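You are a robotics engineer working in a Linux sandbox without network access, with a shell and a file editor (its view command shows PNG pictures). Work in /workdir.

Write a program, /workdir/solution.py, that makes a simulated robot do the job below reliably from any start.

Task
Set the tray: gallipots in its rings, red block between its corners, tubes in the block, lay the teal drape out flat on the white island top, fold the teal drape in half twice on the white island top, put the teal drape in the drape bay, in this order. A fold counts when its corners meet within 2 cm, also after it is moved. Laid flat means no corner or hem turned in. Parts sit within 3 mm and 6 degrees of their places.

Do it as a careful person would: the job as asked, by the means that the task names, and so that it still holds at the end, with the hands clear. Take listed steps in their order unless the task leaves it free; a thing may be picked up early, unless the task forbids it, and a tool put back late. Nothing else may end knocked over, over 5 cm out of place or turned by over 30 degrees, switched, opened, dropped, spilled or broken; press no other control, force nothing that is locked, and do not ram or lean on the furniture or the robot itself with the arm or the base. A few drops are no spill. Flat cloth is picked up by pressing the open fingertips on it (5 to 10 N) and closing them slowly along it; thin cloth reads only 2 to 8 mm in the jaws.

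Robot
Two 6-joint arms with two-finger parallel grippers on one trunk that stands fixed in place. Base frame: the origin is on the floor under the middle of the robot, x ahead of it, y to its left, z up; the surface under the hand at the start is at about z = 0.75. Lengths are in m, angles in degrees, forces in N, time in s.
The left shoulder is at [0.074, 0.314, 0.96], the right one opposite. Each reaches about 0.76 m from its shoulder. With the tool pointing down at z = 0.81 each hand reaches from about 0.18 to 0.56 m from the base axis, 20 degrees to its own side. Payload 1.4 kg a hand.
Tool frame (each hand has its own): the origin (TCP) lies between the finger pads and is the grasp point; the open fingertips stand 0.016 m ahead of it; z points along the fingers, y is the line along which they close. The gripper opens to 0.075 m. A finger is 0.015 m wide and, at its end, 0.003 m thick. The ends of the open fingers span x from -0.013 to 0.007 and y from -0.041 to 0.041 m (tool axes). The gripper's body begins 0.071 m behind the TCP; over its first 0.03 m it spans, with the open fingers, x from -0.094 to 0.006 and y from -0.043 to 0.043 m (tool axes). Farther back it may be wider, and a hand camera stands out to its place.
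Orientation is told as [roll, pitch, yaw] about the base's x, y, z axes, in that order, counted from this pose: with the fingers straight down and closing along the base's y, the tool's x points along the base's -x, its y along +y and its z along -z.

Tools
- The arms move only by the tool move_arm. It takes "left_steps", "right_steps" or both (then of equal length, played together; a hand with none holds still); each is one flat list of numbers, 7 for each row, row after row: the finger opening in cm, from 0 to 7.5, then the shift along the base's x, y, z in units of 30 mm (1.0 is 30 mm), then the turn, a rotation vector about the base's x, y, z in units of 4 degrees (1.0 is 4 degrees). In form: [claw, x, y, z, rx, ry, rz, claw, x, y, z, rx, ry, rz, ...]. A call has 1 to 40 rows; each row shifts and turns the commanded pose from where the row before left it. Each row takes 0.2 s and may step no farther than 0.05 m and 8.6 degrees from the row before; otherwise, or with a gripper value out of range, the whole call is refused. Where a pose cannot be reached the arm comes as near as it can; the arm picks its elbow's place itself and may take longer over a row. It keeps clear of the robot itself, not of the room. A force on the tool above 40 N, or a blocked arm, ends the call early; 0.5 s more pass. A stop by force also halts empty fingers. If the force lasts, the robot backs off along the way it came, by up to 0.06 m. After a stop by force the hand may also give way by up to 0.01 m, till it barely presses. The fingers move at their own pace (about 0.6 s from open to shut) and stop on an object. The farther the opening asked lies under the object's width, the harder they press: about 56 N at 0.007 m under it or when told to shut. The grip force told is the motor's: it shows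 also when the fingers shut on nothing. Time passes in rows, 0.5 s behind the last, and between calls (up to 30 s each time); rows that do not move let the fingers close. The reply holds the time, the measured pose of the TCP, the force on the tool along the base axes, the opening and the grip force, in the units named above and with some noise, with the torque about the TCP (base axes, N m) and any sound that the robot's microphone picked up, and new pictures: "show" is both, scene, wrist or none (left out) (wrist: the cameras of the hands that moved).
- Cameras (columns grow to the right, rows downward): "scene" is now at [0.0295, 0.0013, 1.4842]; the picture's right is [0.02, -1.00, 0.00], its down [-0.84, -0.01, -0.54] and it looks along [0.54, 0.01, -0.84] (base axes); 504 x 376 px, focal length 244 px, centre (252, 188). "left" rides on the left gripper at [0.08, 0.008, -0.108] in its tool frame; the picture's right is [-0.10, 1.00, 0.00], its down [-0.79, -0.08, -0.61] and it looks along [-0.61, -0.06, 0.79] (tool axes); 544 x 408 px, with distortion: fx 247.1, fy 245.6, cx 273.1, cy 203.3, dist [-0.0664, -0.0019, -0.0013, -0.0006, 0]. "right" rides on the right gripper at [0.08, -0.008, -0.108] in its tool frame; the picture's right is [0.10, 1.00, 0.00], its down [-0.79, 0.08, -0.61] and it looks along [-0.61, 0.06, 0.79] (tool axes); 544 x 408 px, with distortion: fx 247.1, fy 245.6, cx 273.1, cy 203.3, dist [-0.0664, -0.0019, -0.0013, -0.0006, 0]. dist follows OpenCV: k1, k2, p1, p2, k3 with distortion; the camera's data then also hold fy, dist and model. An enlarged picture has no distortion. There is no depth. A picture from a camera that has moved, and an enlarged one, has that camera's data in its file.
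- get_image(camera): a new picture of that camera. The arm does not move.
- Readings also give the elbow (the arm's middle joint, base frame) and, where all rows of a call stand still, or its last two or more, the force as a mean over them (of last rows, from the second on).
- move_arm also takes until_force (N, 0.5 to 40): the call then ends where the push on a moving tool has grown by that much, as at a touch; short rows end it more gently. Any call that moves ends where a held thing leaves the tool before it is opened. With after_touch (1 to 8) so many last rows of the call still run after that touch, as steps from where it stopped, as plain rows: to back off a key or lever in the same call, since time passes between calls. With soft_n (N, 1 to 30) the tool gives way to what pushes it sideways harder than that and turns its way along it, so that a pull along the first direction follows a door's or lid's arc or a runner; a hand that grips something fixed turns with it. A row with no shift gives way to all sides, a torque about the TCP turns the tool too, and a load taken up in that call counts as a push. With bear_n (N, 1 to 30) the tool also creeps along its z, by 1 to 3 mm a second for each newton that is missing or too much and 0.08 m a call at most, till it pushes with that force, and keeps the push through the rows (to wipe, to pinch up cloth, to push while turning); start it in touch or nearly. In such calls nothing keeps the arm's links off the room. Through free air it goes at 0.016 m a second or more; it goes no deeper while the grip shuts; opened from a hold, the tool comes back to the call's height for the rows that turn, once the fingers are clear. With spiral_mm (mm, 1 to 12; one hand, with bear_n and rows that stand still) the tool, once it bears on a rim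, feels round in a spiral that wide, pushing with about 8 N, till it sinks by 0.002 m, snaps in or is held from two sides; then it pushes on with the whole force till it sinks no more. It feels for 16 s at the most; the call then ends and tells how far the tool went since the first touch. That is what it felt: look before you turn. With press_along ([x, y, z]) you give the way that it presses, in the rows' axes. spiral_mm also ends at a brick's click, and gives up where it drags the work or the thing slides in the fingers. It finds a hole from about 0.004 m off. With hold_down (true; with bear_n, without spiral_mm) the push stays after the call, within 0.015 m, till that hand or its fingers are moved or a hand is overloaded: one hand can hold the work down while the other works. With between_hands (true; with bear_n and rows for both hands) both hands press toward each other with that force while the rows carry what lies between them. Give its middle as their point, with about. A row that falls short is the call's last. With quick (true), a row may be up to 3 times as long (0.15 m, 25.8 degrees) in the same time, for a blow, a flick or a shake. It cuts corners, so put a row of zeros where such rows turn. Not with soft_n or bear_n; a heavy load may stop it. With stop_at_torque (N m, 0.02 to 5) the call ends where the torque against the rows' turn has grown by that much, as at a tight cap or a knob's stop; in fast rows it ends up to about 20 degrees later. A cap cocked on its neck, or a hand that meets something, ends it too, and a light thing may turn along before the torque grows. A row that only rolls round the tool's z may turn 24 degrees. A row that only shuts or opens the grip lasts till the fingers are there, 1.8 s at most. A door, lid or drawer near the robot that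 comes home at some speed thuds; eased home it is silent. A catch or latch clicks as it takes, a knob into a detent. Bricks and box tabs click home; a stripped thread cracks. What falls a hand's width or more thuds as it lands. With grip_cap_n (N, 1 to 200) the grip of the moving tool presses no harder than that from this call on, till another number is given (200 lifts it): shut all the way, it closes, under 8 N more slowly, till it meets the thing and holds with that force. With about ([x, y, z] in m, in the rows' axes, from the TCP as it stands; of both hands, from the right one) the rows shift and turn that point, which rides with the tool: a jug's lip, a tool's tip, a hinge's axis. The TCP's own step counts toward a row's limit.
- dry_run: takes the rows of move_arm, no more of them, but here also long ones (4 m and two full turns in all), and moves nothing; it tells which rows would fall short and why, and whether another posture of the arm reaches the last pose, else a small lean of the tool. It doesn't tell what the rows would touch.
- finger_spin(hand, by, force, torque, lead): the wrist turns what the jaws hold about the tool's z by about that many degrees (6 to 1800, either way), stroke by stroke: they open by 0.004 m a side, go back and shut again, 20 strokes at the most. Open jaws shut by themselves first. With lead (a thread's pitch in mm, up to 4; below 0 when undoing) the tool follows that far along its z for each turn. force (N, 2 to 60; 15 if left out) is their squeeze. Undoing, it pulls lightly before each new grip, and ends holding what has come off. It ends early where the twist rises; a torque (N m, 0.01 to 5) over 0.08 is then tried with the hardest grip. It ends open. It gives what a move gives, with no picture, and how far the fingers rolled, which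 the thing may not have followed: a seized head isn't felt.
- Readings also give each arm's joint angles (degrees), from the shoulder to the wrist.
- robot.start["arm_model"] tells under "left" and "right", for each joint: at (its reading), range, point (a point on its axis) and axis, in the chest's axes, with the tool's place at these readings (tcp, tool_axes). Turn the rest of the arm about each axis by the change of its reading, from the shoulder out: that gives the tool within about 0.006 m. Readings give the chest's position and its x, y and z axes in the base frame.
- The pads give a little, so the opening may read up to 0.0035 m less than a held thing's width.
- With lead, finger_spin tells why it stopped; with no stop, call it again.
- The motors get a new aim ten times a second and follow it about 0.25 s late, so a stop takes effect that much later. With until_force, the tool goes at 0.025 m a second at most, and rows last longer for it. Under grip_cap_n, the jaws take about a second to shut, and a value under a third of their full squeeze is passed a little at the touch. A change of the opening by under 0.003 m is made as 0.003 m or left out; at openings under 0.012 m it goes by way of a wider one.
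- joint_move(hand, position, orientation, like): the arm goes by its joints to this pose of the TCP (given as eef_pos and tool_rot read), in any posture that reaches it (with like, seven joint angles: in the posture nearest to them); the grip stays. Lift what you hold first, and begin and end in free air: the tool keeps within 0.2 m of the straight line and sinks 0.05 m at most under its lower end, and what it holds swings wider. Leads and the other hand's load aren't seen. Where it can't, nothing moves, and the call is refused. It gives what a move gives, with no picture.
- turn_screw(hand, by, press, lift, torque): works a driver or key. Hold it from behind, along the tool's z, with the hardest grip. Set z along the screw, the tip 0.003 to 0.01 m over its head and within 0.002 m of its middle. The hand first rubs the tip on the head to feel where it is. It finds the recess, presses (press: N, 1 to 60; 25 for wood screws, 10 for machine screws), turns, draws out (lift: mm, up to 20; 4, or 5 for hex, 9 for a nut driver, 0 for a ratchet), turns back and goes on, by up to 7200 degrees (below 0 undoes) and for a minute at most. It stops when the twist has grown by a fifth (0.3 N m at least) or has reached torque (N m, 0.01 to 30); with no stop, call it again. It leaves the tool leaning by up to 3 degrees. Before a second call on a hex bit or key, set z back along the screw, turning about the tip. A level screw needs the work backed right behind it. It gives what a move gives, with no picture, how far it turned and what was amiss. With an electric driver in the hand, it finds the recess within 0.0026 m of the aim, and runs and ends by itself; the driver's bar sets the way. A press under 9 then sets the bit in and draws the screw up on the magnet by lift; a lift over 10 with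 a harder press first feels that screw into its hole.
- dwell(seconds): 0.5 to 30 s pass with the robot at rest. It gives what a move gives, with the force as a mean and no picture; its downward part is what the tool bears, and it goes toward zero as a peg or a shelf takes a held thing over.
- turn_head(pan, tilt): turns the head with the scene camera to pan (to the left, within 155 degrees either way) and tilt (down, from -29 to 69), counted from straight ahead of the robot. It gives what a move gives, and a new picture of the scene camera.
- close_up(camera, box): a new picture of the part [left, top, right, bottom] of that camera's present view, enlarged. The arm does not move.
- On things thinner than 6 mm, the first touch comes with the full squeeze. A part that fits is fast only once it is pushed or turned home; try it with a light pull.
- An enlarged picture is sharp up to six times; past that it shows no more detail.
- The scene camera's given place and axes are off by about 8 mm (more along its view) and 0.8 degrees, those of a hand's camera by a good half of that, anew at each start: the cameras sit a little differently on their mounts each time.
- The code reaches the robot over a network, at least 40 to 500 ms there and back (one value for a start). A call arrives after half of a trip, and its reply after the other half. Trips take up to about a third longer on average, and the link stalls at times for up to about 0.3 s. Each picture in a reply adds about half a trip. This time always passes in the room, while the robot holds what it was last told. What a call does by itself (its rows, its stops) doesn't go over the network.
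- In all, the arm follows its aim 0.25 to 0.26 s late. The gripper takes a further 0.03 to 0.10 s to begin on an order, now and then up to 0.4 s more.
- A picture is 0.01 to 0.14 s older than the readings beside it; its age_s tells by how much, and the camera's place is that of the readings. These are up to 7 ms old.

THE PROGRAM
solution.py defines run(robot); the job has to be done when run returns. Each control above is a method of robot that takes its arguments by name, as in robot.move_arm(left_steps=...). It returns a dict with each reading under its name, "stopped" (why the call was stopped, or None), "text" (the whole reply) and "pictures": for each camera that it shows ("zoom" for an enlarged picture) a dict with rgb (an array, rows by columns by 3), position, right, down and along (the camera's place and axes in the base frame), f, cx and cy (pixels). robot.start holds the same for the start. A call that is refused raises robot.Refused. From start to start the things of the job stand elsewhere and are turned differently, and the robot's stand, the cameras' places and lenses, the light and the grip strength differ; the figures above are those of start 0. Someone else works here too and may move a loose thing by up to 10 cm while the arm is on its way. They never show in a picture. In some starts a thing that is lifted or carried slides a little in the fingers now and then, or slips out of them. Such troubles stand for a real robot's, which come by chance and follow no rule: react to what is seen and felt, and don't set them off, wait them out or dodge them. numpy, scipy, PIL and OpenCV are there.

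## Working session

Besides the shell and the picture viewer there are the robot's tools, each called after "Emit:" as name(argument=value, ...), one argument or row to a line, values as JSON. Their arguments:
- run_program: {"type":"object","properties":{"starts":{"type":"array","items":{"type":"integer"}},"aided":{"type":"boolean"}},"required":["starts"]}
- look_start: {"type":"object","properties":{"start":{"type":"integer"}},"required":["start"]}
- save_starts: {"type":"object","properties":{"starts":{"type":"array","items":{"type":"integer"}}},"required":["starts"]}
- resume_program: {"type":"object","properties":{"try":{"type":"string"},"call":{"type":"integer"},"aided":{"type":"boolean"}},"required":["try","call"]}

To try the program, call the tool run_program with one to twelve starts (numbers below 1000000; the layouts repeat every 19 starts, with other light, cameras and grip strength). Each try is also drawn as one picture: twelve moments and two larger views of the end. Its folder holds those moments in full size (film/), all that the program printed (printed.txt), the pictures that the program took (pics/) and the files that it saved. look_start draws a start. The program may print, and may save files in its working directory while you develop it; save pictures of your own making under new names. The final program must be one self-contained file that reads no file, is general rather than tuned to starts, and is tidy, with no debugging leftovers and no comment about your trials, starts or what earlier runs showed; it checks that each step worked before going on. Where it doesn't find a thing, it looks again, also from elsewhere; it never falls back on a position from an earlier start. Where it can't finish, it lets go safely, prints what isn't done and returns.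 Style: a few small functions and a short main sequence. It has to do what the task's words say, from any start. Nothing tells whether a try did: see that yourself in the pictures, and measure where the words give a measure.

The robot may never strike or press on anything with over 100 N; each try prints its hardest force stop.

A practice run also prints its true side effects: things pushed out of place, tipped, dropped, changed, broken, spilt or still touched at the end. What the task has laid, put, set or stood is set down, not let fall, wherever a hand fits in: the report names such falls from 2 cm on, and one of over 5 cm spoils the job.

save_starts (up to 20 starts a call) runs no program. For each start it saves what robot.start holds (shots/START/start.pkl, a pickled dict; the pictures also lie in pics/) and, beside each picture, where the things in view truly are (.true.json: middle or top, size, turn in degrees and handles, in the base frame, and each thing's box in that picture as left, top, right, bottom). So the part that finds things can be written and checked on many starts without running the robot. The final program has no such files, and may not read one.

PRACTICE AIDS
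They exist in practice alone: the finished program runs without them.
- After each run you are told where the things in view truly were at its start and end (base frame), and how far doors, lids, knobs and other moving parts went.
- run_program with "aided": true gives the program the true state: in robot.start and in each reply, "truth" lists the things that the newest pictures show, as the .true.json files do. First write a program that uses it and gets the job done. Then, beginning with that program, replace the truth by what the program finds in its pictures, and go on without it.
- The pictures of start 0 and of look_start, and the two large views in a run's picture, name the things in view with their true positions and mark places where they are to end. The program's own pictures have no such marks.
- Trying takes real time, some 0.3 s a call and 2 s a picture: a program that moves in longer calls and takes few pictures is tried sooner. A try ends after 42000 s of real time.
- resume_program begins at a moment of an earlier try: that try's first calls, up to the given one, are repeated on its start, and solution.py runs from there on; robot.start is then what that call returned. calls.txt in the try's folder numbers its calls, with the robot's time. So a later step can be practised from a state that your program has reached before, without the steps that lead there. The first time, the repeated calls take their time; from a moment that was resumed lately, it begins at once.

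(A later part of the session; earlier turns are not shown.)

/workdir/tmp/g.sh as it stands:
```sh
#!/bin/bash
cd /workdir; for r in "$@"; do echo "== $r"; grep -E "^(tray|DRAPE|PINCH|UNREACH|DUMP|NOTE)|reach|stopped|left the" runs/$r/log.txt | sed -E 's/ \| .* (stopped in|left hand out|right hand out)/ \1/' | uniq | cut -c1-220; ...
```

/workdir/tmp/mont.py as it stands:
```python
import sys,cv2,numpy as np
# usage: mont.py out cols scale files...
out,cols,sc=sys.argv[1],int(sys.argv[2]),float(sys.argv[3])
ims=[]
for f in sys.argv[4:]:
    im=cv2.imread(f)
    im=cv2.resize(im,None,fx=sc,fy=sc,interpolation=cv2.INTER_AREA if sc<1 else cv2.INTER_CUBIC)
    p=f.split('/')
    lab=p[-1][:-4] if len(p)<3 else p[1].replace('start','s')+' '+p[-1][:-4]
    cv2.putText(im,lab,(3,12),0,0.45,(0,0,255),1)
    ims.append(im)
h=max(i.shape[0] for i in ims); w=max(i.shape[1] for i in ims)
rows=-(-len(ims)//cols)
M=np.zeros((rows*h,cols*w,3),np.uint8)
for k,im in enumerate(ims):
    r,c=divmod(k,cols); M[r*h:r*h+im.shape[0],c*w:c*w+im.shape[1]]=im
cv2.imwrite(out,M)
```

Emit:
resume_program(
  try="012_start14",
  call=47,
  aided=true,
)

```text
start 14: the program crashed; ended at 113 s after 2 calls; force stops 0; side effects: none; picture: runs/017_start14/film.png
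truly, at the start (base frame, m): steel gallipot middle [0.297, 0.261, 0.765], turned -72.0 degrees; steel gallipot middle [0.381, 0.255, 0.765], turned 105.0 degrees; red tube block middle [0.491, 0.275, 0.764], turned -83.0 degrees; flushing tube middle [0.564, 0.294, 0.794], turned -93.0 degrees; flushing tube middle [0.608, 0.292, 0.794], turned -93.0 degrees; teal drape middle [0.379, -0.332, 0.756], its own corners [[0.26, -0.202, 0.751], [0.279, -0.554, 0.751], [0.473, -0.445, 0.751], [0.458, -0.109, 0.751]], 47% lying open; white island top top [0.475, -0.265, 0.75], turned -90.0 degrees; drape bay top [0.486, 0.08, 0.754], turned -90.0 degrees; transfer tray middle [0.428, 0.08, 0.76], turned -90.0 degrees; island labels drawer middle [0.36, 0.015, 0.617], slid to 0.0 (shut 0.0, open 0.361); white tube stand middle [0.586, 0.293, 0.763], turned -93.0 degrees
truly, at the end (base frame, m): steel gallipot middle [0.297, 0.261, 0.765], turned -72.0 degrees; steel gallipot middle [0.381, 0.255, 0.765], turned 105.0 degrees; red tube block middle [0.491, 0.275, 0.764], turned -83.0 degrees; flushing tube middle [0.564, 0.294, 0.794], turned -93.0 degrees; flushing tube middle [0.608, 0.292, 0.794], turned -93.0 degrees; teal drape middle [0.43, -0.257, 0.751], its own corners [[0.232, -0.075, 0.751], [0.222, -0.424, 0.751], [0.627, -0.436, 0.751], [0.634, -0.081, 0.752]], 99% lying open; white island top top [0.475, -0.265, 0.75], turned -90.0 degrees; drape bay top [0.486, 0.08, 0.754], turned -90.0 degrees; transfer tray middle [0.428, 0.08, 0.76], turned -90.0 degrees; island labels drawer middle [0.36, 0.015, 0.617], slid to 0.0 (shut 0.0, open 0.361); island denuding drawer middle [0.36, -0.595, 0.617], slid to 0.0 (shut 0.0, open 0.361); island fourth cable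 flap middle [0.808, -0.112, 0.742], turned to -0.0 degrees (shut 0.0, open 95.0); white tube stand middle [0.586, 0.293, 0.763], turned -93.0 degrees
truly, parts that move: island labels drawer slides from 0 (shut) to 361 (open) mm: 0 at the start, 0 to 0 on the way, 0 at the end; island denuding drawer slides from 0 (shut) to 361 (open) mm: 0 at the start, 0 to 0 on the way, 0 at the end; island blocks drawer slides from 0 (shut) to 361 (open) mm: 0 at the start, 0 to 0 on the way, 0 at the end; island fourth cable flap turns from 0 (shut) to 95 (open) degrees: -0 at the start, -0 to -0 on the way, -0 at the end
Traceback (most recent call last):
  File "solution.py", line 843, in run
    fold1(rig,tray); dump(rig,'fold1',tray=tray)
    ~~~~~^^^^^^^^^^
  File "solution.py", line 762, in fold1
    pinch(rig,poses,opening)
    ~~~~~^^^^^^^^^^^^^^^^^^^
  File "solution.py", line 698, in pinch
    for a,(e,n) in edges.items():
                   ^^^^^
NameError: name 'edges' is not defined
```

```bash
cd /workdir; r=$(ls runs | tail -n 1); tmp/g.sh $r; python3 tmp/mont.py tmp/m.png 4 0.75 $(ls runs/$r/pics/*zoom.png runs/$r/pics/*right.png runs/$r/pics/*left.png | sort | tail -n 10)
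```

```text
== 017_start14
DRAPE [[232, -75, 751], [222, -424, 751], [627, -436, 751], [634, -81, 752]] {'top_z': 0.759, 'lies_open': 0.99}ls: cannot access 'runs/017_start14/pics/*right.png': No such file or directory
ls: cannot access 'runs/017_start14/pics/*left.png': No such file or directory
```

View /workdir/tmp/m.png

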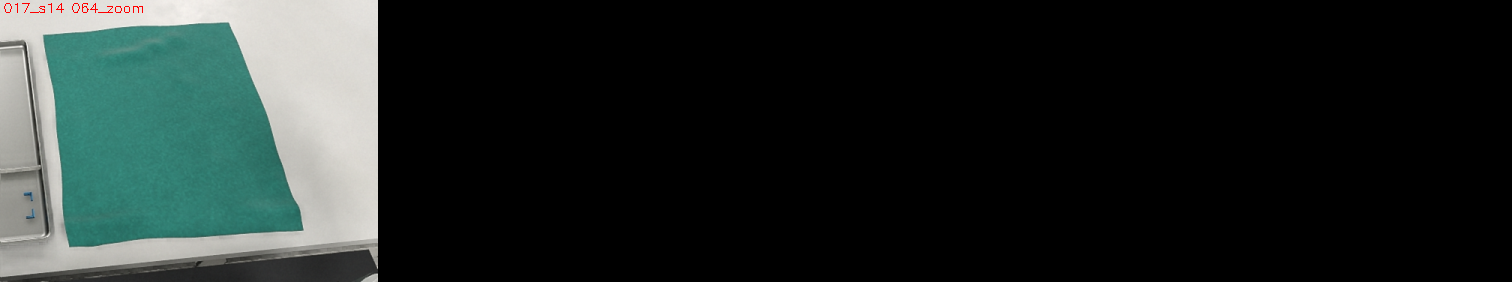

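```bash
cd /workdir && cat b.sh r.sh && cat dev/p1_base.py
```

```text
#!/bin/bash
# development build: parts + debug hooks + experiment
cd /workdir; cat dev/p[0-9]_*.py dev/dbg.py "$@" > solution.py; python3 -m py_compile solution.py && date
#!/bin/bash
# resume build: r.sh RUN DUMPNAME files...
cd /workdir; python3 - "$1" "$2" <<'PY'
import sys,base64,pickle
b=open(f'runs/{sys.argv[1]}/{sys.argv[2]}.pkl','rb').read()
open('tmp/state.py','w').write(f'STATE={base64.b64encode(b)!r}\n'); print('resume at call',pickle.loads(b)['n'])
PY
shift; shift; ./b.sh tmp/state.py "$@"
"""Sets the transfer tray, then spreads the teal drape, folds it twice and lays it in its bay."""
import cv2
import numpy as np
from scipy.optimize import least_squares
from scipy.spatial.transform import Rotation

TOP = 0.75                     # height of the island top
FLOOR = TOP + 0.004            # height of the tray's floor
UP = np.array([0.0, 0.0, 1.0])
FINGERS_DOWN = np.diag([-1.0, 1.0, -1.0])
OPEN = 0.075


class Failed(Exception):
    """A step did not work, and trying again has not helped."""


# ---------------------------------------------------------------- geometry

def turn(vector):
    return cv2.Rodrigues(np.asarray(vector, float))[0]


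def turn_between(a, b):
    return Rotation.from_matrix(b[:3, :3] @ a[:3, :3].T).as_rotvec()


def frame(origin, axes=np.eye(3)):
    pose = np.eye(4)
    pose[:3, :3], pose[:3, 3] = axes, origin
    return pose


def shifted(pose, shift, spin=(0, 0, 0)):
    """The pose moved, and turned about its own origin, in base axes."""
    return frame(pose[:3, 3] + shift, turn(spin) @ pose[:3, :3])


def gap(a, b):
    return np.r_[b[:3, 3] - a[:3, 3], turn_between(a, b)]


def placed(pose, points):
    return np.asarray(points, float) @ pose[:3, :3].T + pose[:3, 3]


def level(xy, z):
    return np.array([xy[0], xy[1], z])


def unit(vector):
    return vector / np.linalg.norm(vector, axis=-1, keepdims=True)


def heading(vector):
    return np.degrees(np.arctan2(vector[1], vector[0]))


def toward(yaw):
    return np.array([np.cos(np.radians(yaw)), np.sin(np.radians(yaw)), 0.0])


def wrapped(angle, period=360):
    return (angle + period / 2) % period - period / 2


def hand_pose(point, yaw, lean=0.0):
    """Tool pose with a level closing line, the fingers leaning towards yaw."""
    return frame(point, turn(UP * np.radians(yaw)) @ turn([0, -np.radians(lean), 0]) @ FINGERS_DOWN)


class View:
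    """A picture with its camera: `told` is the camera's pose as read, `pose` the corrected one."""

    def __init__(self, picture, correct):
        axes = np.stack([picture["right"], picture["down"], picture["along"]], axis=1)
        self.told = frame(picture["position"], Rotation.from_matrix(axes).as_matrix())
        self.correct = correct
        self.pose = correct(self.told)
        self.lens = np.array([[picture["f"], 0, picture["cx"] - 0.5],
                              [0, picture.get("fy", picture["f"]), picture["cy"] - 0.5], [0, 0, 1]])
        self.dist = np.array(picture.get("dist", np.zeros(5)), float)
        self.rgb = balanced(picture["rgb"])
        self.size = np.array(self.rgb.shape[1::-1])

    @property
    def origin(self):
        return self.pose[:3, 3]

    def project(self, points):
        local = placed(np.linalg.inv(self.pose), points)
        flat = local[..., :2] / np.maximum(local[..., 2:], 1e-3)
        x, y = np.moveaxis(np.clip(flat, -1.6, 1.6), -1, 0)
        k1, k2, p1, p2, k3 = self.dist
        r2 = x * x + y * y
        k = 1 + r2 * (k1 + r2 * (k2 + r2 * k3))
        bent = [x * k + 2 * p1 * x * y + p2 * (r2 + 2 * x * x), y * k + 2 * p2 * x * y + p1 * (r2 + 2 * y * y)]
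        return np.stack(bent, axis=-1) * self.lens.diagonal()[:2] + self.lens[:2, 2]

    def local_rays(self, pixels):
        pixels = np.asarray(pixels, float).reshape(-1, 1, 2)
        if not len(pixels):
            return np.zeros((0, 3))
        flat = cv2.undistortPointsIter(pixels, self.lens, self.dist, None, None, (3, 20, 1e-6))[:, 0]
        return np.c_[flat, np.ones(len(flat))]

    def rays(self, pixels):
        return self.local_rays(pixels) @ self.pose[:3, :3].T

    def on_level(self, pixels, z):
        return meet_level(self.origin, self.rays(pixels), z)

    def shows(self, pixels, margin=3):
        return np.all((pixels > margin) & (pixels < self.size - 1 - margin), axis=-1)

    def sample(self, image, points):
        return sample(image, self.project(points))


def meet_level(origin, rays, z):
    return origin + rays * ((z - origin[2]) / np.minimum(rays[:, 2], -1e-6))[:, None]


def sample(image, pixels):
    """Image values at fractional pixels, which come as rows by columns by 2."""
    pixels = pixels.astype(np.float32)
    return cv2.remap(image, pixels[..., 0], pixels[..., 1], cv2.INTER_LINEAR, borderMode=cv2.BORDER_REPLICATE)


def balanced(rgb):
    """The picture without its colour cast, judged from the pixels that are nearly grey."""
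    some = rgb[::4, ::4].reshape(-1, 3).astype(np.float32)
    some = some[(some.max(1) < 250) & (some.min(1) > 0.55 * some.max(1)) & (some.min(1) > 50)]
    cast = np.median(some / some.mean(1, keepdims=True), axis=0) if len(some) > 50 else np.ones(3)
    return (rgb / cast).astype(np.float32)


# ---------------------------------------------------------------- arms

JOINTS = [0, 1, 3, 4, 5, 6]                                    # the third reading is no joint
FRICTION = np.radians([0.2, 0.55, 0.45, 0.45, 0.4, 0.35])      # how far a moving joint trails its aim
STIFFNESS = np.array([80.0, 80, 80, 20, 10, 10])               # N m / rad
ELBOW_BENT = np.radians(27)


class Arm:
    """Kinematics of one arm, with the errors of its joint readings and of its camera's mount."""

    def __init__(self, side, start):
        model, chest = start["arm_model"][side], np.array(start["chest position"])
        self.side = side
        self.zero = np.radians(model["at"])[JOINTS]
        self.limits = np.radians(model["range"])[JOINTS] + np.radians([4, -4])
        self.limits[2, 0] = ELBOW_BENT
        self.points = np.array(model["point"])[JOINTS] + chest
        self.axes = unit(np.array(model["axis"])[JOINTS])
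        self.tool = frame(model["tcp"] + chest, Rotation.from_matrix(np.transpose(model["tool_axes"])).as_matrix())
        self.offsets, self.mount = np.zeros(6), np.zeros(6)
        self.lead = np.array([-FRICTION, FRICTION])   # aim minus angle, turning down and up
        self.way = np.zeros(6)
        self.read(start)
        self.aim, self.opening = self.angles, OPEN

    def read(self, reply):
        axes = Rotation.from_euler("xyz", reply[self.side + "_tool_rot"], degrees=True).as_matrix()
        told = frame(reply[self.side + "_eef_pos"], axes @ FINGERS_DOWN)
        self.angles = np.radians(reply[self.side + "_joint angles"])[JOINTS]
        pose, jacobian = self.forward(self.angles)
        weight = np.array([1, 1, 1, 0.1, 0.1, 0.1])
        self.angles = self.angles + damped_solve(jacobian * weight[:, None], gap(pose, told) * weight, 0.05)
        self.told = told
        self.width = reply[self.side + "_width"]
        self.force = np.array(reply[self.side + "_contact_force"])

    def forward(self, angles):
        """Tool pose and Jacobian at these joint angles."""
        chain, points, axes = np.eye(4), [], []
        for point, axis, angle in zip(self.points, self.axes, angles - self.zero):
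            points.append(placed(chain, point))
            axes.append(chain[:3, :3] @ axis)
            spin = turn(axis * angle)
            chain = chain @ frame(point - spin @ point, spin)
        pose = chain @ self.tool
        return pose, np.vstack([np.cross(axes, pose[:3, 3] - points).T, np.transpose(axes)])

    def solve(self, pose, angles=None):
        """Joint readings that put the tool at this true pose, and whether they reach it."""
        if angles is None:
            swing = np.radians(self.bearing(pose[:3, 3])) * self.axes[0, 2]
            angles = np.r_[swing, np.radians([25, 95, 50, 90, 0])]
        weight = np.array([1, 1, 1, 0.2, 0.2, 0.2])
        for _ in range(30):
            now, jacobian = self.forward(angles + self.offsets)
            error = gap(now, pose) * weight
            if np.linalg.norm(error) < 5e-5:
                break
            step = damped_solve(jacobian * weight[:, None], error, 0.01)
            angles = np.clip(angles + step * min(1, 0.4 / np.abs(step).max()), *self.limits.T)
        return angles, np.linalg.norm(error) < 1e-3

    def reaches(self, *poses):
        """Whether the poses are within reach, with some room to spare."""
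        solved = (self.solve(pose) for pose in poses)
        return all(found and np.all(np.abs(angles[:, None] - self.limits) > 0.05) for angles, found in solved)

    def bearing(self, point):
        return heading(point - self.points[0])

    def true_tool(self, angles, told, offsets):
        return self.forward(angles + offsets)[0] @ np.linalg.inv(self.forward(angles)[0]) @ told

    @property
    def pose(self):
        return self.true_tool(self.angles, self.told, self.offsets)

    @property
    def point(self):
        return self.pose[:3, 3]

    def camera_correction(self):
        """A function from the camera's told pose to its true one, for the present posture."""
        angles, told = self.angles, self.told

        def correct(camera, errors=None):
            errors = np.r_[self.offsets, self.mount] if errors is None else errors
            on_tool = shifted(np.linalg.inv(told) @ camera, errors[6:9], errors[9:])
            return self.true_tool(angles, told, errors[:6]) @ on_tool
        return correct

    def aims(self, poses, push):
        """Joint aims that follow the poses, leading friction and pushing with the given force."""
        angles, aims = self.angles, []
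        for pose in poses:
            before, angles = angles, self.solve(pose, angles)[0]
            if np.linalg.norm(self.forward(angles + self.offsets)[0][:3, 3] - pose[:3, 3]) > 0.01:
                raise Failed(f"a place is out of the {self.side} arm's reach")
            self.way = np.clip(self.way + (angles - before) / np.radians(0.06), -1, 1)
            lead = (self.lead[0] * (1 - self.way) + self.lead[1] * (1 + self.way)) / 2
            aims.append(angles + lead + self.forward(angles)[1][:3].T @ push / STIFFNESS)
        self.goal = angles
        return aims

    def learn_lead(self):
        short = np.clip(self.goal - self.angles, -0.01, 0.01) * 0.6
        self.lead += np.outer([1, 0], short * (self.way < -0.5)) + np.outer([0, 1], short * (self.way > 0.5))
        self.lead = np.clip(self.lead, np.array([-3 * FRICTION, -FRICTION]), np.array([FRICTION, 3 * FRICTION]))

    def row(self, aim, opening):
        step = gap(self.forward(self.aim)[0], self.forward(aim)[0])
        self.aim = aim
        return [opening * 100, *(step[:3] / 0.03), *(np.degrees(step[3:]) / 4)]


def damped_solve(matrix, wanted, damping):
    return matrix.T @ np.linalg.solve(matrix @ matrix.T + damping ** 2 * np.eye(len(wanted)), wanted)


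def steps_needed(a, b, shift, degrees):
    step = gap(a, b)
    return max(1, int(np.ceil(max(np.linalg.norm(step[:3]) / shift, np.degrees(np.linalg.norm(step[3:])) / degrees))))


class Rig:
    """The robot: moves its arms along true poses and takes pictures with corrected cameras."""

    def __init__(self, robot):
        self.robot = robot
        self.left, self.right = self.arms = [Arm(side, robot.start) for side in ("left", "right")]
        self.head_errors = np.zeros(6)
        self.scene = self.view(robot.start["pictures"]["scene"])

    def view(self, picture, arm=None):
        return View(picture, arm.camera_correction() if arm else self.correct_head)

    def correct_head(self, camera, errors=None):
        errors = self.head_errors if errors is None else errors
        return camera @ frame(errors[:3], turn(errors[3:]))

    def call(self, tool, **arguments):
        reply = getattr(self.robot, tool)(**arguments)
        for arm in self.arms:
            if arm.side + "_eef_pos" in reply:
                arm.read(reply)
        return reply

    def look(self, arm=None):
        """A whole picture from this arm's camera, or from the head's."""
        camera = arm.side if arm else "scene"
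        view = self.view(self.call("get_image", camera=camera)["pictures"][camera], arm)
        if not arm:
            self.scene = view
        return view

    def zoom(self, points):
        """A picture from the head's camera, enlarged to hold these points."""
        pixels, size = self.scene.project(points), self.scene.size
        half = size / 2 * np.clip((np.ptp(pixels, axis=0) / size).max(), 1 / 6, 1)
        middle = np.clip((pixels.min(0) + pixels.max(0)) / 2, half, size - half)
        box = [int(round(edge)) for edge in (*(middle - half), *(middle + half))]
        return self.view(self.call("close_up", camera="scene", box=box)["pictures"]["zoom"])

    def play(self, aims, openings=None, **options):
        """Sends the arms through joint aims; returns why they were stopped, or None."""
        rows = {arm: [] for arm in aims}
        for index in range(len(next(iter(aims.values())))):
            ends = {arm: (arm.aim, aims[arm][index]) for arm in aims}
            parts = max(steps_needed(arm.forward(a)[0], arm.forward(b)[0], 0.047, 8) for arm, (a, b) in ends.items())
            for arm, (a, b) in ends.items():
                opening = openings[arm][index] if openings else arm.opening
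                rows[arm] += [arm.row(a + (b - a) * (part + 1) / parts, opening) for part in range(parts)]
                arm.opening = opening
        for first in range(0, len(next(iter(rows.values()))), 40):
            steps = {arm.side + "_steps": np.ravel(rows[arm][first:first + 40]).tolist() for arm in aims}
            reply = self.call("move_arm", **steps, **options)
            stopped = reply["stopped"] or ("out of reach" if "out of reach" in reply["text"] else None)
            if stopped:
                for arm in aims:
                    arm.aim, arm.way = arm.angles, np.zeros(6)
                return stopped
        return None

    def move(self, paths, speed=0.18, push=(0, 0, 0), learn=True, **options):
        """Takes each arm in straight lines through its poses, all in step."""
        last, poses = {arm: arm.pose for arm in paths}, {arm: [] for arm in paths}
        for index in range(len(next(iter(paths.values())))):
            count = max(steps_needed(last[arm], paths[arm][index], speed * 0.2, 7.5) for arm in paths)
            for arm in paths:
                step = gap(last[arm], paths[arm][index])
                poses[arm] += [shifted(last[arm], step[:3] * part, step[3:] * part)
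                               for part in np.arange(1, count + 1) / count]
                last[arm] = paths[arm][index]
        stopped = self.play({arm: arm.aims(poses[arm], np.array(push)) for arm in paths}, **options)
        if learn and not stopped and not np.any(push):
            for arm in paths:
                arm.learn_lead()
        return stopped

    def travel(self, goals, **options):
        """Swings each arm through the free air to its pose, round its own base and evenly in height."""
        if not all(arm.solve(pose)[1] for arm, pose in goals.items()):
            raise Failed("a place is out of reach")
        ends = {arm: (arm.angles, arm.solve(pose)[0]) for arm, pose in goals.items()}
        count = max(max(steps_needed(arm.pose, goals[arm], 0.033, 5.5), int(np.abs(b - a).max() / 0.11))
                    for arm, (a, b) in ends.items())
        paths = {arm: [arm.forward(angles + arm.offsets)[0] for angles in np.linspace(a, b, count + 1)[1:]]
                 for arm, (a, b) in ends.items()}
        for arm, path in paths.items():
            for pose, z in zip(path, np.linspace(arm.point[2], path[-1][2, 3], count + 1)[1:]):
                pose[2, 3] = z
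        return self.move(paths, speed=0.23, **options)

    def settle(self, poses, within=0.001, tries=4):
        """Repeats a move until friction leaves the tools no farther off than that."""
        for _ in range(tries):
            off = {arm: [pose] for arm, pose in poses.items() if np.linalg.norm(pose[:3, 3] - arm.point) > within}
            if not off or self.move(off):
                break

    def grip(self, arms, opening, steps=1, **options):
        openings = {arm: np.linspace(arm.opening, opening, steps + 1)[1:] for arm in arms}
        return self.play({arm: [arm.aim] * steps for arm in arms}, openings, **options)
```

```bash
cd /workdir && cat dev/p2_calib.py dev/p4_drape_sight.py dev/dbg.py
```

```text
# ---------------------------------------------------------------- outlines and shapes

def colours(view, blur=0.7):
    return cv2.split(cv2.GaussianBlur(view.rgb, (0, 0), blur))


def grown(mask, pixels):
    return cv2.dilate(mask.astype(np.uint8), np.ones((3, 3)), iterations=int(pixels)) > 0


def blobs(mask, least=10):
    """The connected parts of a mask, largest first."""
    count, labels, stats, _ = cv2.connectedComponentsWithStats(mask.astype(np.uint8))
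    areas = stats[1:, cv2.CC_STAT_AREA]
    return [labels == index + 1 for index in np.argsort(-areas)[:40] if areas[index] >= least]


def pixels_of(mask):
    return np.argwhere(mask)[:, ::-1]


def outline(view, mask, shade):
    """Pixels round a mask, each moved to where the shade rises most steeply outwards."""
    contours = cv2.findContours(mask.astype(np.uint8), cv2.RETR_LIST, cv2.CHAIN_APPROX_NONE)[0]
    pixels = np.vstack([contour[:, 0] for contour in contours if len(contour) > 10] + [np.zeros((0, 2), int)])
    if not len(pixels):
        return pixels
    pixels = pixels[::1 + len(pixels) // 1500]
    soft = cv2.GaussianBlur(mask.astype(np.float32), (0, 0), 1.2)
    slope = np.stack([cv2.Sobel(soft, -1, 1, 0), cv2.Sobel(soft, -1, 0, 1)], axis=-1)
    out = -unit(slope[pixels[:, 1], pixels[:, 0]] + 1e-6)
    steps = np.arange(-2.5, 4.1, 0.25)
    profile = sample(shade, pixels[:, None] + out[:, None] * steps[:, None])
    rise = profile[:, 4:] - profile[:, :-4]
    best, top = rise.argmax(1), rise.max(1)
    weight = np.maximum(rise - 0.6 * top[:, None], 0) * (np.abs(np.arange(rise.shape[1]) - best[:, None]) < 7)
    pixels = pixels + out * (weight @ steps[2:-2] / (weight.sum(1) + 1e-9))[:, None]
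    return pixels[(top > 6) & (best > 0) & (best < rise.shape[1] - 1) & view.shows(pixels)]


def box_distance(x, y, half_x, half_y):
    dx, dy = np.abs(x) - half_x, np.abs(y) - half_y
    return np.hypot(np.maximum(dx, 0), np.maximum(dy, 0)) + np.minimum(np.maximum(dx, dy), 0)


def robust_fit(misses, start, sizes, scales):
    """Least squares that heeds outliers less and less."""
    for scale in scales:
        fit = least_squares(misses, start, loss="cauchy", f_scale=scale, x_scale=sizes, max_nfev=30)
        start = fit.x
    return fit


# ---------------------------------------------------------------- the tray's blue marks

# The tray's frame lies on its floor, in the middle of the row of marks, x towards the drape bay.
RINGS = np.array([[0, 0.0894, 0], [0, 0.0194, 0]])
CORNERS = np.array([0, -0.0738, 0])
MARK_HEIGHT = 0.006
BAY = np.array([0.186, 0, 0])
TRAY_RIM = np.array([[-0.057, 0.13, 0.016], [-0.057, -0.13, 0.016], [0.313, -0.13, 0.016], [0.313, 0.13, 0.016]])


def marks_distance(points):
    """Distance of tray points from the rings and corners, which both widen towards their tops."""
    x, y, z = points.T
    flare = 0.0016 * np.maximum(0, 2 * z / MARK_HEIGHT - 1)
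    radius = np.minimum(*[np.hypot(x, y - ring[1]) for ring in RINGS])
    x, y = np.abs(x) - 0.0199, np.abs(y - CORNERS[1]) - 0.0341
    wall, leg = (0.0031 - flare) / 2, 0.00665
    return np.minimum.reduce([np.maximum(radius - 0.0249, 0.0208 + flare - radius),
                              box_distance(x + wall, y + leg, wall, leg), box_distance(x + leg, y + wall, leg, wall)])


def marks_misses(camera, rays):
    """How far rays from a camera, posed in the tray's frame, are from grazing the marks."""
    rays = rays @ camera[:3, :3].T
    return np.min([marks_distance(meet_level(camera[:3, 3], rays, z)) for z in np.linspace(0, MARK_HEIGHT, 5)], axis=0)


def blue_mask(view):
    red, green, blue = colours(view)
    blueness = (blue - red) / (blue + red + 8)
    sure = (blueness > 0.28) & (blue > green * 1.15) & (blue - red > 20)
    maybe = ((blueness > 0.17) & (blue > green * 1.05)) | (red < 22)
    return cv2.morphologyEx((maybe & grown(sure, max(3, view.lens[0, 0] / 60))).astype(np.uint8),
                            cv2.MORPH_CLOSE, np.ones((3, 3))) > 0


def tray_frame(place):
    return frame(level(place, FLOOR), turn(UP * place[2]))


def grid_of(xs, ys, z):
    return np.stack([*np.meshgrid(xs, ys, indexing="ij"), np.full((len(xs), len(ys)), z)], axis=-1)


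def search_tray(view):
    """Where a whole picture shows the marks, as x, y and turn, or None."""
    red, _, blue = colours(view, 0.5)
    grid = grid_of(np.arange(0.1, 0.75, 0.002), np.arange(-0.5, 0.65, 0.002), FLOOR + MARK_HEIGHT / 2)
    blueness = view.sample(np.clip((blue - red) / (blue + red + 30), 0, 0.3), grid)
    patch = grid_of(np.arange(-35, 36) * 0.002, np.arange(-70, 71) * 0.002, 0.0)
    best = (0.45, None)
    for yaw in np.radians(np.arange(-30, 31, 3)):
        marks = marks_distance(patch.reshape(-1, 3) @ turn(UP * yaw)).reshape(patch.shape[:2]) < 0.0005
        match = cv2.matchTemplate(blueness, cv2.GaussianBlur(marks.astype(np.float32), (0, 0), 1.3),
                                  cv2.TM_CCOEFF_NORMED)
        row, column = np.unravel_index(match.argmax(), match.shape)
        if match.max() > best[0]:
            best = (match.max(), np.r_[grid[row + 35, column + 70, :2], yaw])
    return best[1]


def sight_marks(view, tray, doubt=0.07, hidden=None):
    """The camera's pose in the tray's frame and the weight of that finding, or None."""
    pixels = outline(view, blue_mask(view), view.rgb[..., 0] * 0.8 + view.rgb[..., 1] * 0.2)
    if hidden is not None:
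        pixels = pixels[~hidden[tuple(np.round(pixels).astype(int).T[::-1])]]
    guess, rays = np.linalg.inv(tray) @ view.pose, view.local_rays(pixels)
    near = marks_distance(meet_level(guess[:3, 3], rays @ guess[:3, :3].T, 0.003)) < doubt + 0.005
    rays = rays[near]
    if len(rays) < 120:
        return None

    def camera(twist):
        return frame(twist[:3], turn(twist[3:])) @ guess

    def misses(twist, skip=1, inside=-1.0):
        leaning = twist[2:] * [3, 1, 1, 1] * 0.0002 / min(doubt, 0.03)
        return np.r_[np.maximum(marks_misses(camera(twist), rays[::skip]), inside), leaning]
    grid, starts = np.arange(-doubt, doubt + 1e-6, 0.005) if doubt > 0.005 else [0], []
    for start in sorted((np.array([x, y, 0, 0, 0, 0]) for x in grid for y in grid),
                        key=lambda twist: np.minimum(misses(twist, 8, 0), 0.008).sum()):
        if len(starts) < 4 and all(np.linalg.norm(start - other) > 0.012 for other in starts):
            starts.append(start)
    sizes = [0.002] * 3 + [0.02] * 3
    rough = min((robust_fit(lambda twist: misses(twist, 4, 0), start, sizes, [0.004, 0.001]) for start in starts),
                key=lambda fit: fit.cost)
    fit = robust_fit(misses, rough.x, sizes, [0.001, 0.0004])
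    if np.median(np.abs(fit.fun)) > 0.0005:
        return None
    spread = np.linalg.inv(fit.jac.T @ fit.jac + 1e-9 * np.eye(6)) * 0.0008 ** 2
    return camera(fit.x), spread


def sight_fingertips(view, arm):
    """Rays to the two open fingertips in the camera's axes, or None."""
    shade, tips = cv2.GaussianBlur(view.rgb.max(2), (0, 0), 0.7), []
    for column, row in view.project(placed(arm.pose, FINGERTIPS)).astype(int):
        part = cv2.resize(shade[row - 35:row + 45, column - 30:column + 30], None, fx=4, fy=4,
                          interpolation=cv2.INTER_CUBIC)
        dark, bright = np.percentile(part[-40:], 15), np.median(part[:60])
        finger = [blob for blob in blobs(part < dark + 0.4 * (bright - dark)) if blob[-1].any()]
        if bright < 2 * dark or not finger:
            return None
        columns, rows = pixels_of(finger[0]).T
        tips.append([column - 30.4 + columns[rows < rows.min() + 8].mean() / 4, row - 35.4 + rows.min() / 4])
    return unit(view.local_rays(tips))


FINGERTIPS = np.array([[0.003, 0.0392, 0.0155], [0.003, -0.0392, 0.0155]])
ARM_DOUBT = np.r_[np.radians([0.4, 0.5, 0.7, 3, 3, 3]), [0.005] * 3, np.radians([0.45] * 3)]
HEAD_DOUBT = np.r_[0.006, 0.006, 0.012, np.radians([0.8] * 3)]
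SIGHT_DOUBT = np.r_[[0.0007] * 3, np.radians([0.2] * 3)]


def calibrate(rig, place, sightings, fingertips):
    """Finds the tray's place and the errors of arms and cameras that agree with all sightings."""
    owners = {rig.left: slice(3, 15), rig.right: slice(15, 27), None: slice(27, 33)}
    doubts = np.r_[ARM_DOUBT, ARM_DOUBT, HEAD_DOUBT]
    weights = [np.linalg.cholesky(np.linalg.inv(spread + np.diag(SIGHT_DOUBT ** 2))).T for *_, spread in sightings]

    def misses(values):
        found = [values[3:] / doubts]
        for (arm, view, camera, _), weight in zip(sightings, weights):
            twist = np.linalg.inv(tray_frame(values)) @ view.correct(view.told, values[owners[arm]])
            found.append(weight @ gap(np.eye(4), twist @ np.linalg.inv(camera)))
        for arm, on_tool, rays in fingertips:
            mount = values[owners[arm]][6:]
            expected = placed(np.linalg.inv(shifted(on_tool, mount[:3], mount[3:])), FINGERTIPS)
            found.append(np.ravel(unit(expected) - rays) / 0.003)
        return np.concatenate(found)
    values = least_squares(misses, np.r_[place, np.zeros(30)], loss="soft_l1", f_scale=2, x_scale=0.01).x
    for arm in rig.arms:
        arm.offsets, arm.mount = np.split(values[owners[arm]], 2)
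    rig.head_errors = values[owners[None]]
    rig.scene.pose = rig.correct_head(rig.scene.told)
    return tray_frame(values)


def rest_pose(arm):
    side = np.sign(arm.points[0, 1])
    return hand_pose([0.17, side * 0.53, 0.94], side * 50)


def viewing_pose(point, yaw, lean, distance):
    """A hand pose from which the camera sees the point above the fingertips."""
    pose = hand_pose(point, yaw, lean)
    eye, sight = np.array([0.08, 0, -0.108]), unit(np.array([-0.22, 0, 0.97]))
    return shifted(pose, -pose[:3, :3] @ (eye + sight * distance))


def get_bearings(rig):
    """Finds the tray, and learns from its marks how the cameras and the hands really stand."""
    rig.travel({arm: rest_pose(arm) for arm in rig.arms})
    for pan, tilt in ((-6, 58), (15, 55), (-25, 55), (0, 45)):
        rig.scene = rig.view(rig.call("turn_head", pan=pan, tilt=tilt)["pictures"]["scene"])
        place = search_tray(rig.scene)
        if place is not None:
            break
    else:
        raise Failed("the tray's marks were not found")
    tray, sightings, fingertips = tray_frame(place), [], []
    view = rig.zoom(placed(tray, [[-0.04, 0.14, 0], [0.04, -0.14, 0]]))
    seen = sight_marks(view, tray, 0.015)
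    if not seen:
        raise Failed("the tray's marks were not made out")
    sightings.append((None, view, *seen))
    for arm in rig.arms:
        wanted, middle = len(sightings) + 4, arm.bearing(tray[:3, 3]) * 0.7
        for yaw, lean, distance in ((-40, 10, 0.24), (0, 0, 0.18), (40, 15, 0.22), (0, 28, 0.2),
                                    (-20, 20, 0.26), (20, 10, 0.26)):
            poses = (viewing_pose(placed(tray, [0, -0.002 * more, 0]), middle + yaw, lean + more, distance)
                     for more in range(0, 36, 4))
            pose = next((pose for pose in poses if arm.reaches(pose)), None)
            if pose is None:
                continue
            rig.travel({arm: pose})
            view = rig.look(arm)
            seen, tips = sight_marks(view, tray), sight_fingertips(view, arm)
            if seen:
                sightings.append((arm, view, *seen))
            if tips is not None:
                fingertips.append((arm, np.linalg.inv(arm.told) @ view.told, tips))
            if len(sightings) == wanted:
                break
        if len(sightings) < wanted - 1:
            raise Failed(f"the {arm.side} hand's camera did not find the tray's marks")
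        rig.travel({arm: rest_pose(arm)})
    return calibrate(rig, place, sightings, fingertips)



# ---------------------------------------------------------------- seeing the drape

CLOTH = TOP + 0.002            # height of the drape's hems


def teal_mask(view):
    red, green, blue = colours(view)
    return (green - red > 0.22 * (green + red) + 4) & (blue < 1.12 * green) & (blue > red)


def teal_outline(view):
    """Pixels along the drape's outline, where it shows against something light."""
    mask = teal_mask(view)
    pixels = outline(view, mask, view.rgb[..., 0])
    lightest = cv2.dilate(colours(view)[0], np.ones((7, 7)))
    return pixels[lightest[tuple(np.round(pixels).astype(int).T[::-1])] > 2.2 * np.median(view.rgb[..., 0][mask])]

# ---- development only
import builtins, pickle, time
np.set_printoptions(precision=4,suppress=True,linewidth=200)
_LOG=open("log.txt","w")
def log(*a): builtins.print(*a,file=_LOG,flush=True)
TRUTH={}
_call=Rig.call
_N=[0]
_T=[time.process_time()]
def call(self,tool,**kw):
    cpu=time.process_time()-_T[0]
    r=_call(self,tool,**kw); _N[0]+=1; _T[0]=time.process_time()
    if r.get('truth'):
        names={t['name'] for t in r['truth']}
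        for n in names: TRUTH[n]=[t for t in r['truth'] if t['name']==n]
    s=f"#{_N[0]} {tool} t={r.get('time')}"+(f" cpu={cpu:.1f}" if cpu>1 else '')
    for a in self.arms:
        if a.side+'_steps' in kw:
            e=''
            if hasattr(a,'goal'): e='err '+str(((a.forward(a.angles)[0]-a.forward(a.goal)[0])[:3,3]*1000).round(1))+str(np.degrees(a.angles-a.goal).round(1))
            s+=f" | {a.side[0]} n={len(kw[a.side+'_steps'])//7} at {a.point} {e} F{a.force} w={a.width} g={r[a.side+'_grasp_force']}"
    s+=' '+str({k:v for k,v in kw.items() if not k.endswith('_steps')} or '')
    extra=[l for l in r['text'].split('\n') if not l.startswith(('time','left_','right_','chest','head','left joints','right joints')) and 'times; it has' not in l]
    log(s,*extra)
    return r
Rig.call=call
_view=Rig.view
VIEWS=[]
def view(self,picture,arm=None):
    v=_view(self,picture,arm); v.n=_N[0]
    pickle.dump(dict(n=_N[0],picture={k:x for k,x in picture.items()},pose=v.pose,side=arm and arm.side,tool=arm.pose if arm else None,width=arm.width if arm else None,arms=[a.pose for a in self.arms],state=[{k:x for k,x in a.__dict__.items()} for a in self.arms],head=self.head_errors,truth=dict(TRUTH)),open(f'view_{_N[0]:03d}.pkl','wb'))
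    return v
Rig.view=view
def dump(rig,name,**extra):
    pickle.dump(dict(arms=[{k:v for k,v in a.__dict__.items()} for a in rig.arms],head=rig.head_errors,scene=(rig.scene.told,rig.scene.lens),n=_N[0],**extra),open(name+'.pkl','wb'))
    log('DUMP',name,'at call',_N[0])
def drape_truth(rig):
    t=TRUTH.get('teal drape')
    if t: log('DRAPE',{k:v for k,v in t[0].items() if k not in('name','corners')}); return np.array(t[0]['own_corners'])

def restore(robot):
    import base64
    st=pickle.loads(base64.b64decode(STATE))
    rig=Rig.__new__(Rig); rig.robot=robot; rig.arms=[]
    for d in st['arms']:
        a=Arm.__new__(Arm); a.__dict__.update(d); rig.arms.append(a)
    rig.left,rig.right=rig.arms; rig.head_errors=st['head']; _N[0]=st['n']
    rig.look()
    return rig,st
def corners(rig=None):
    if rig: rig.look()
    t=TRUTH['teal drape'][0]; c=np.array(t['own_corners'])
    log('DRAPE',(c[:,:3]*1000).round().astype(int).tolist(),{k:v for k,v in t.items() if k not in('name','corners','own_corners','box','centre','size')})
    return c
def snap(rig,pts=None):
    c=corners(rig) if pts is None else pts
    m=np.array(TRUTH['teal drape'][0]['centre']); pts=np.vstack([c,m])
    return rig.zoom(np.vstack([pts+[0.06,0.06,0],pts-[0.06,0.06,0]]))
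```

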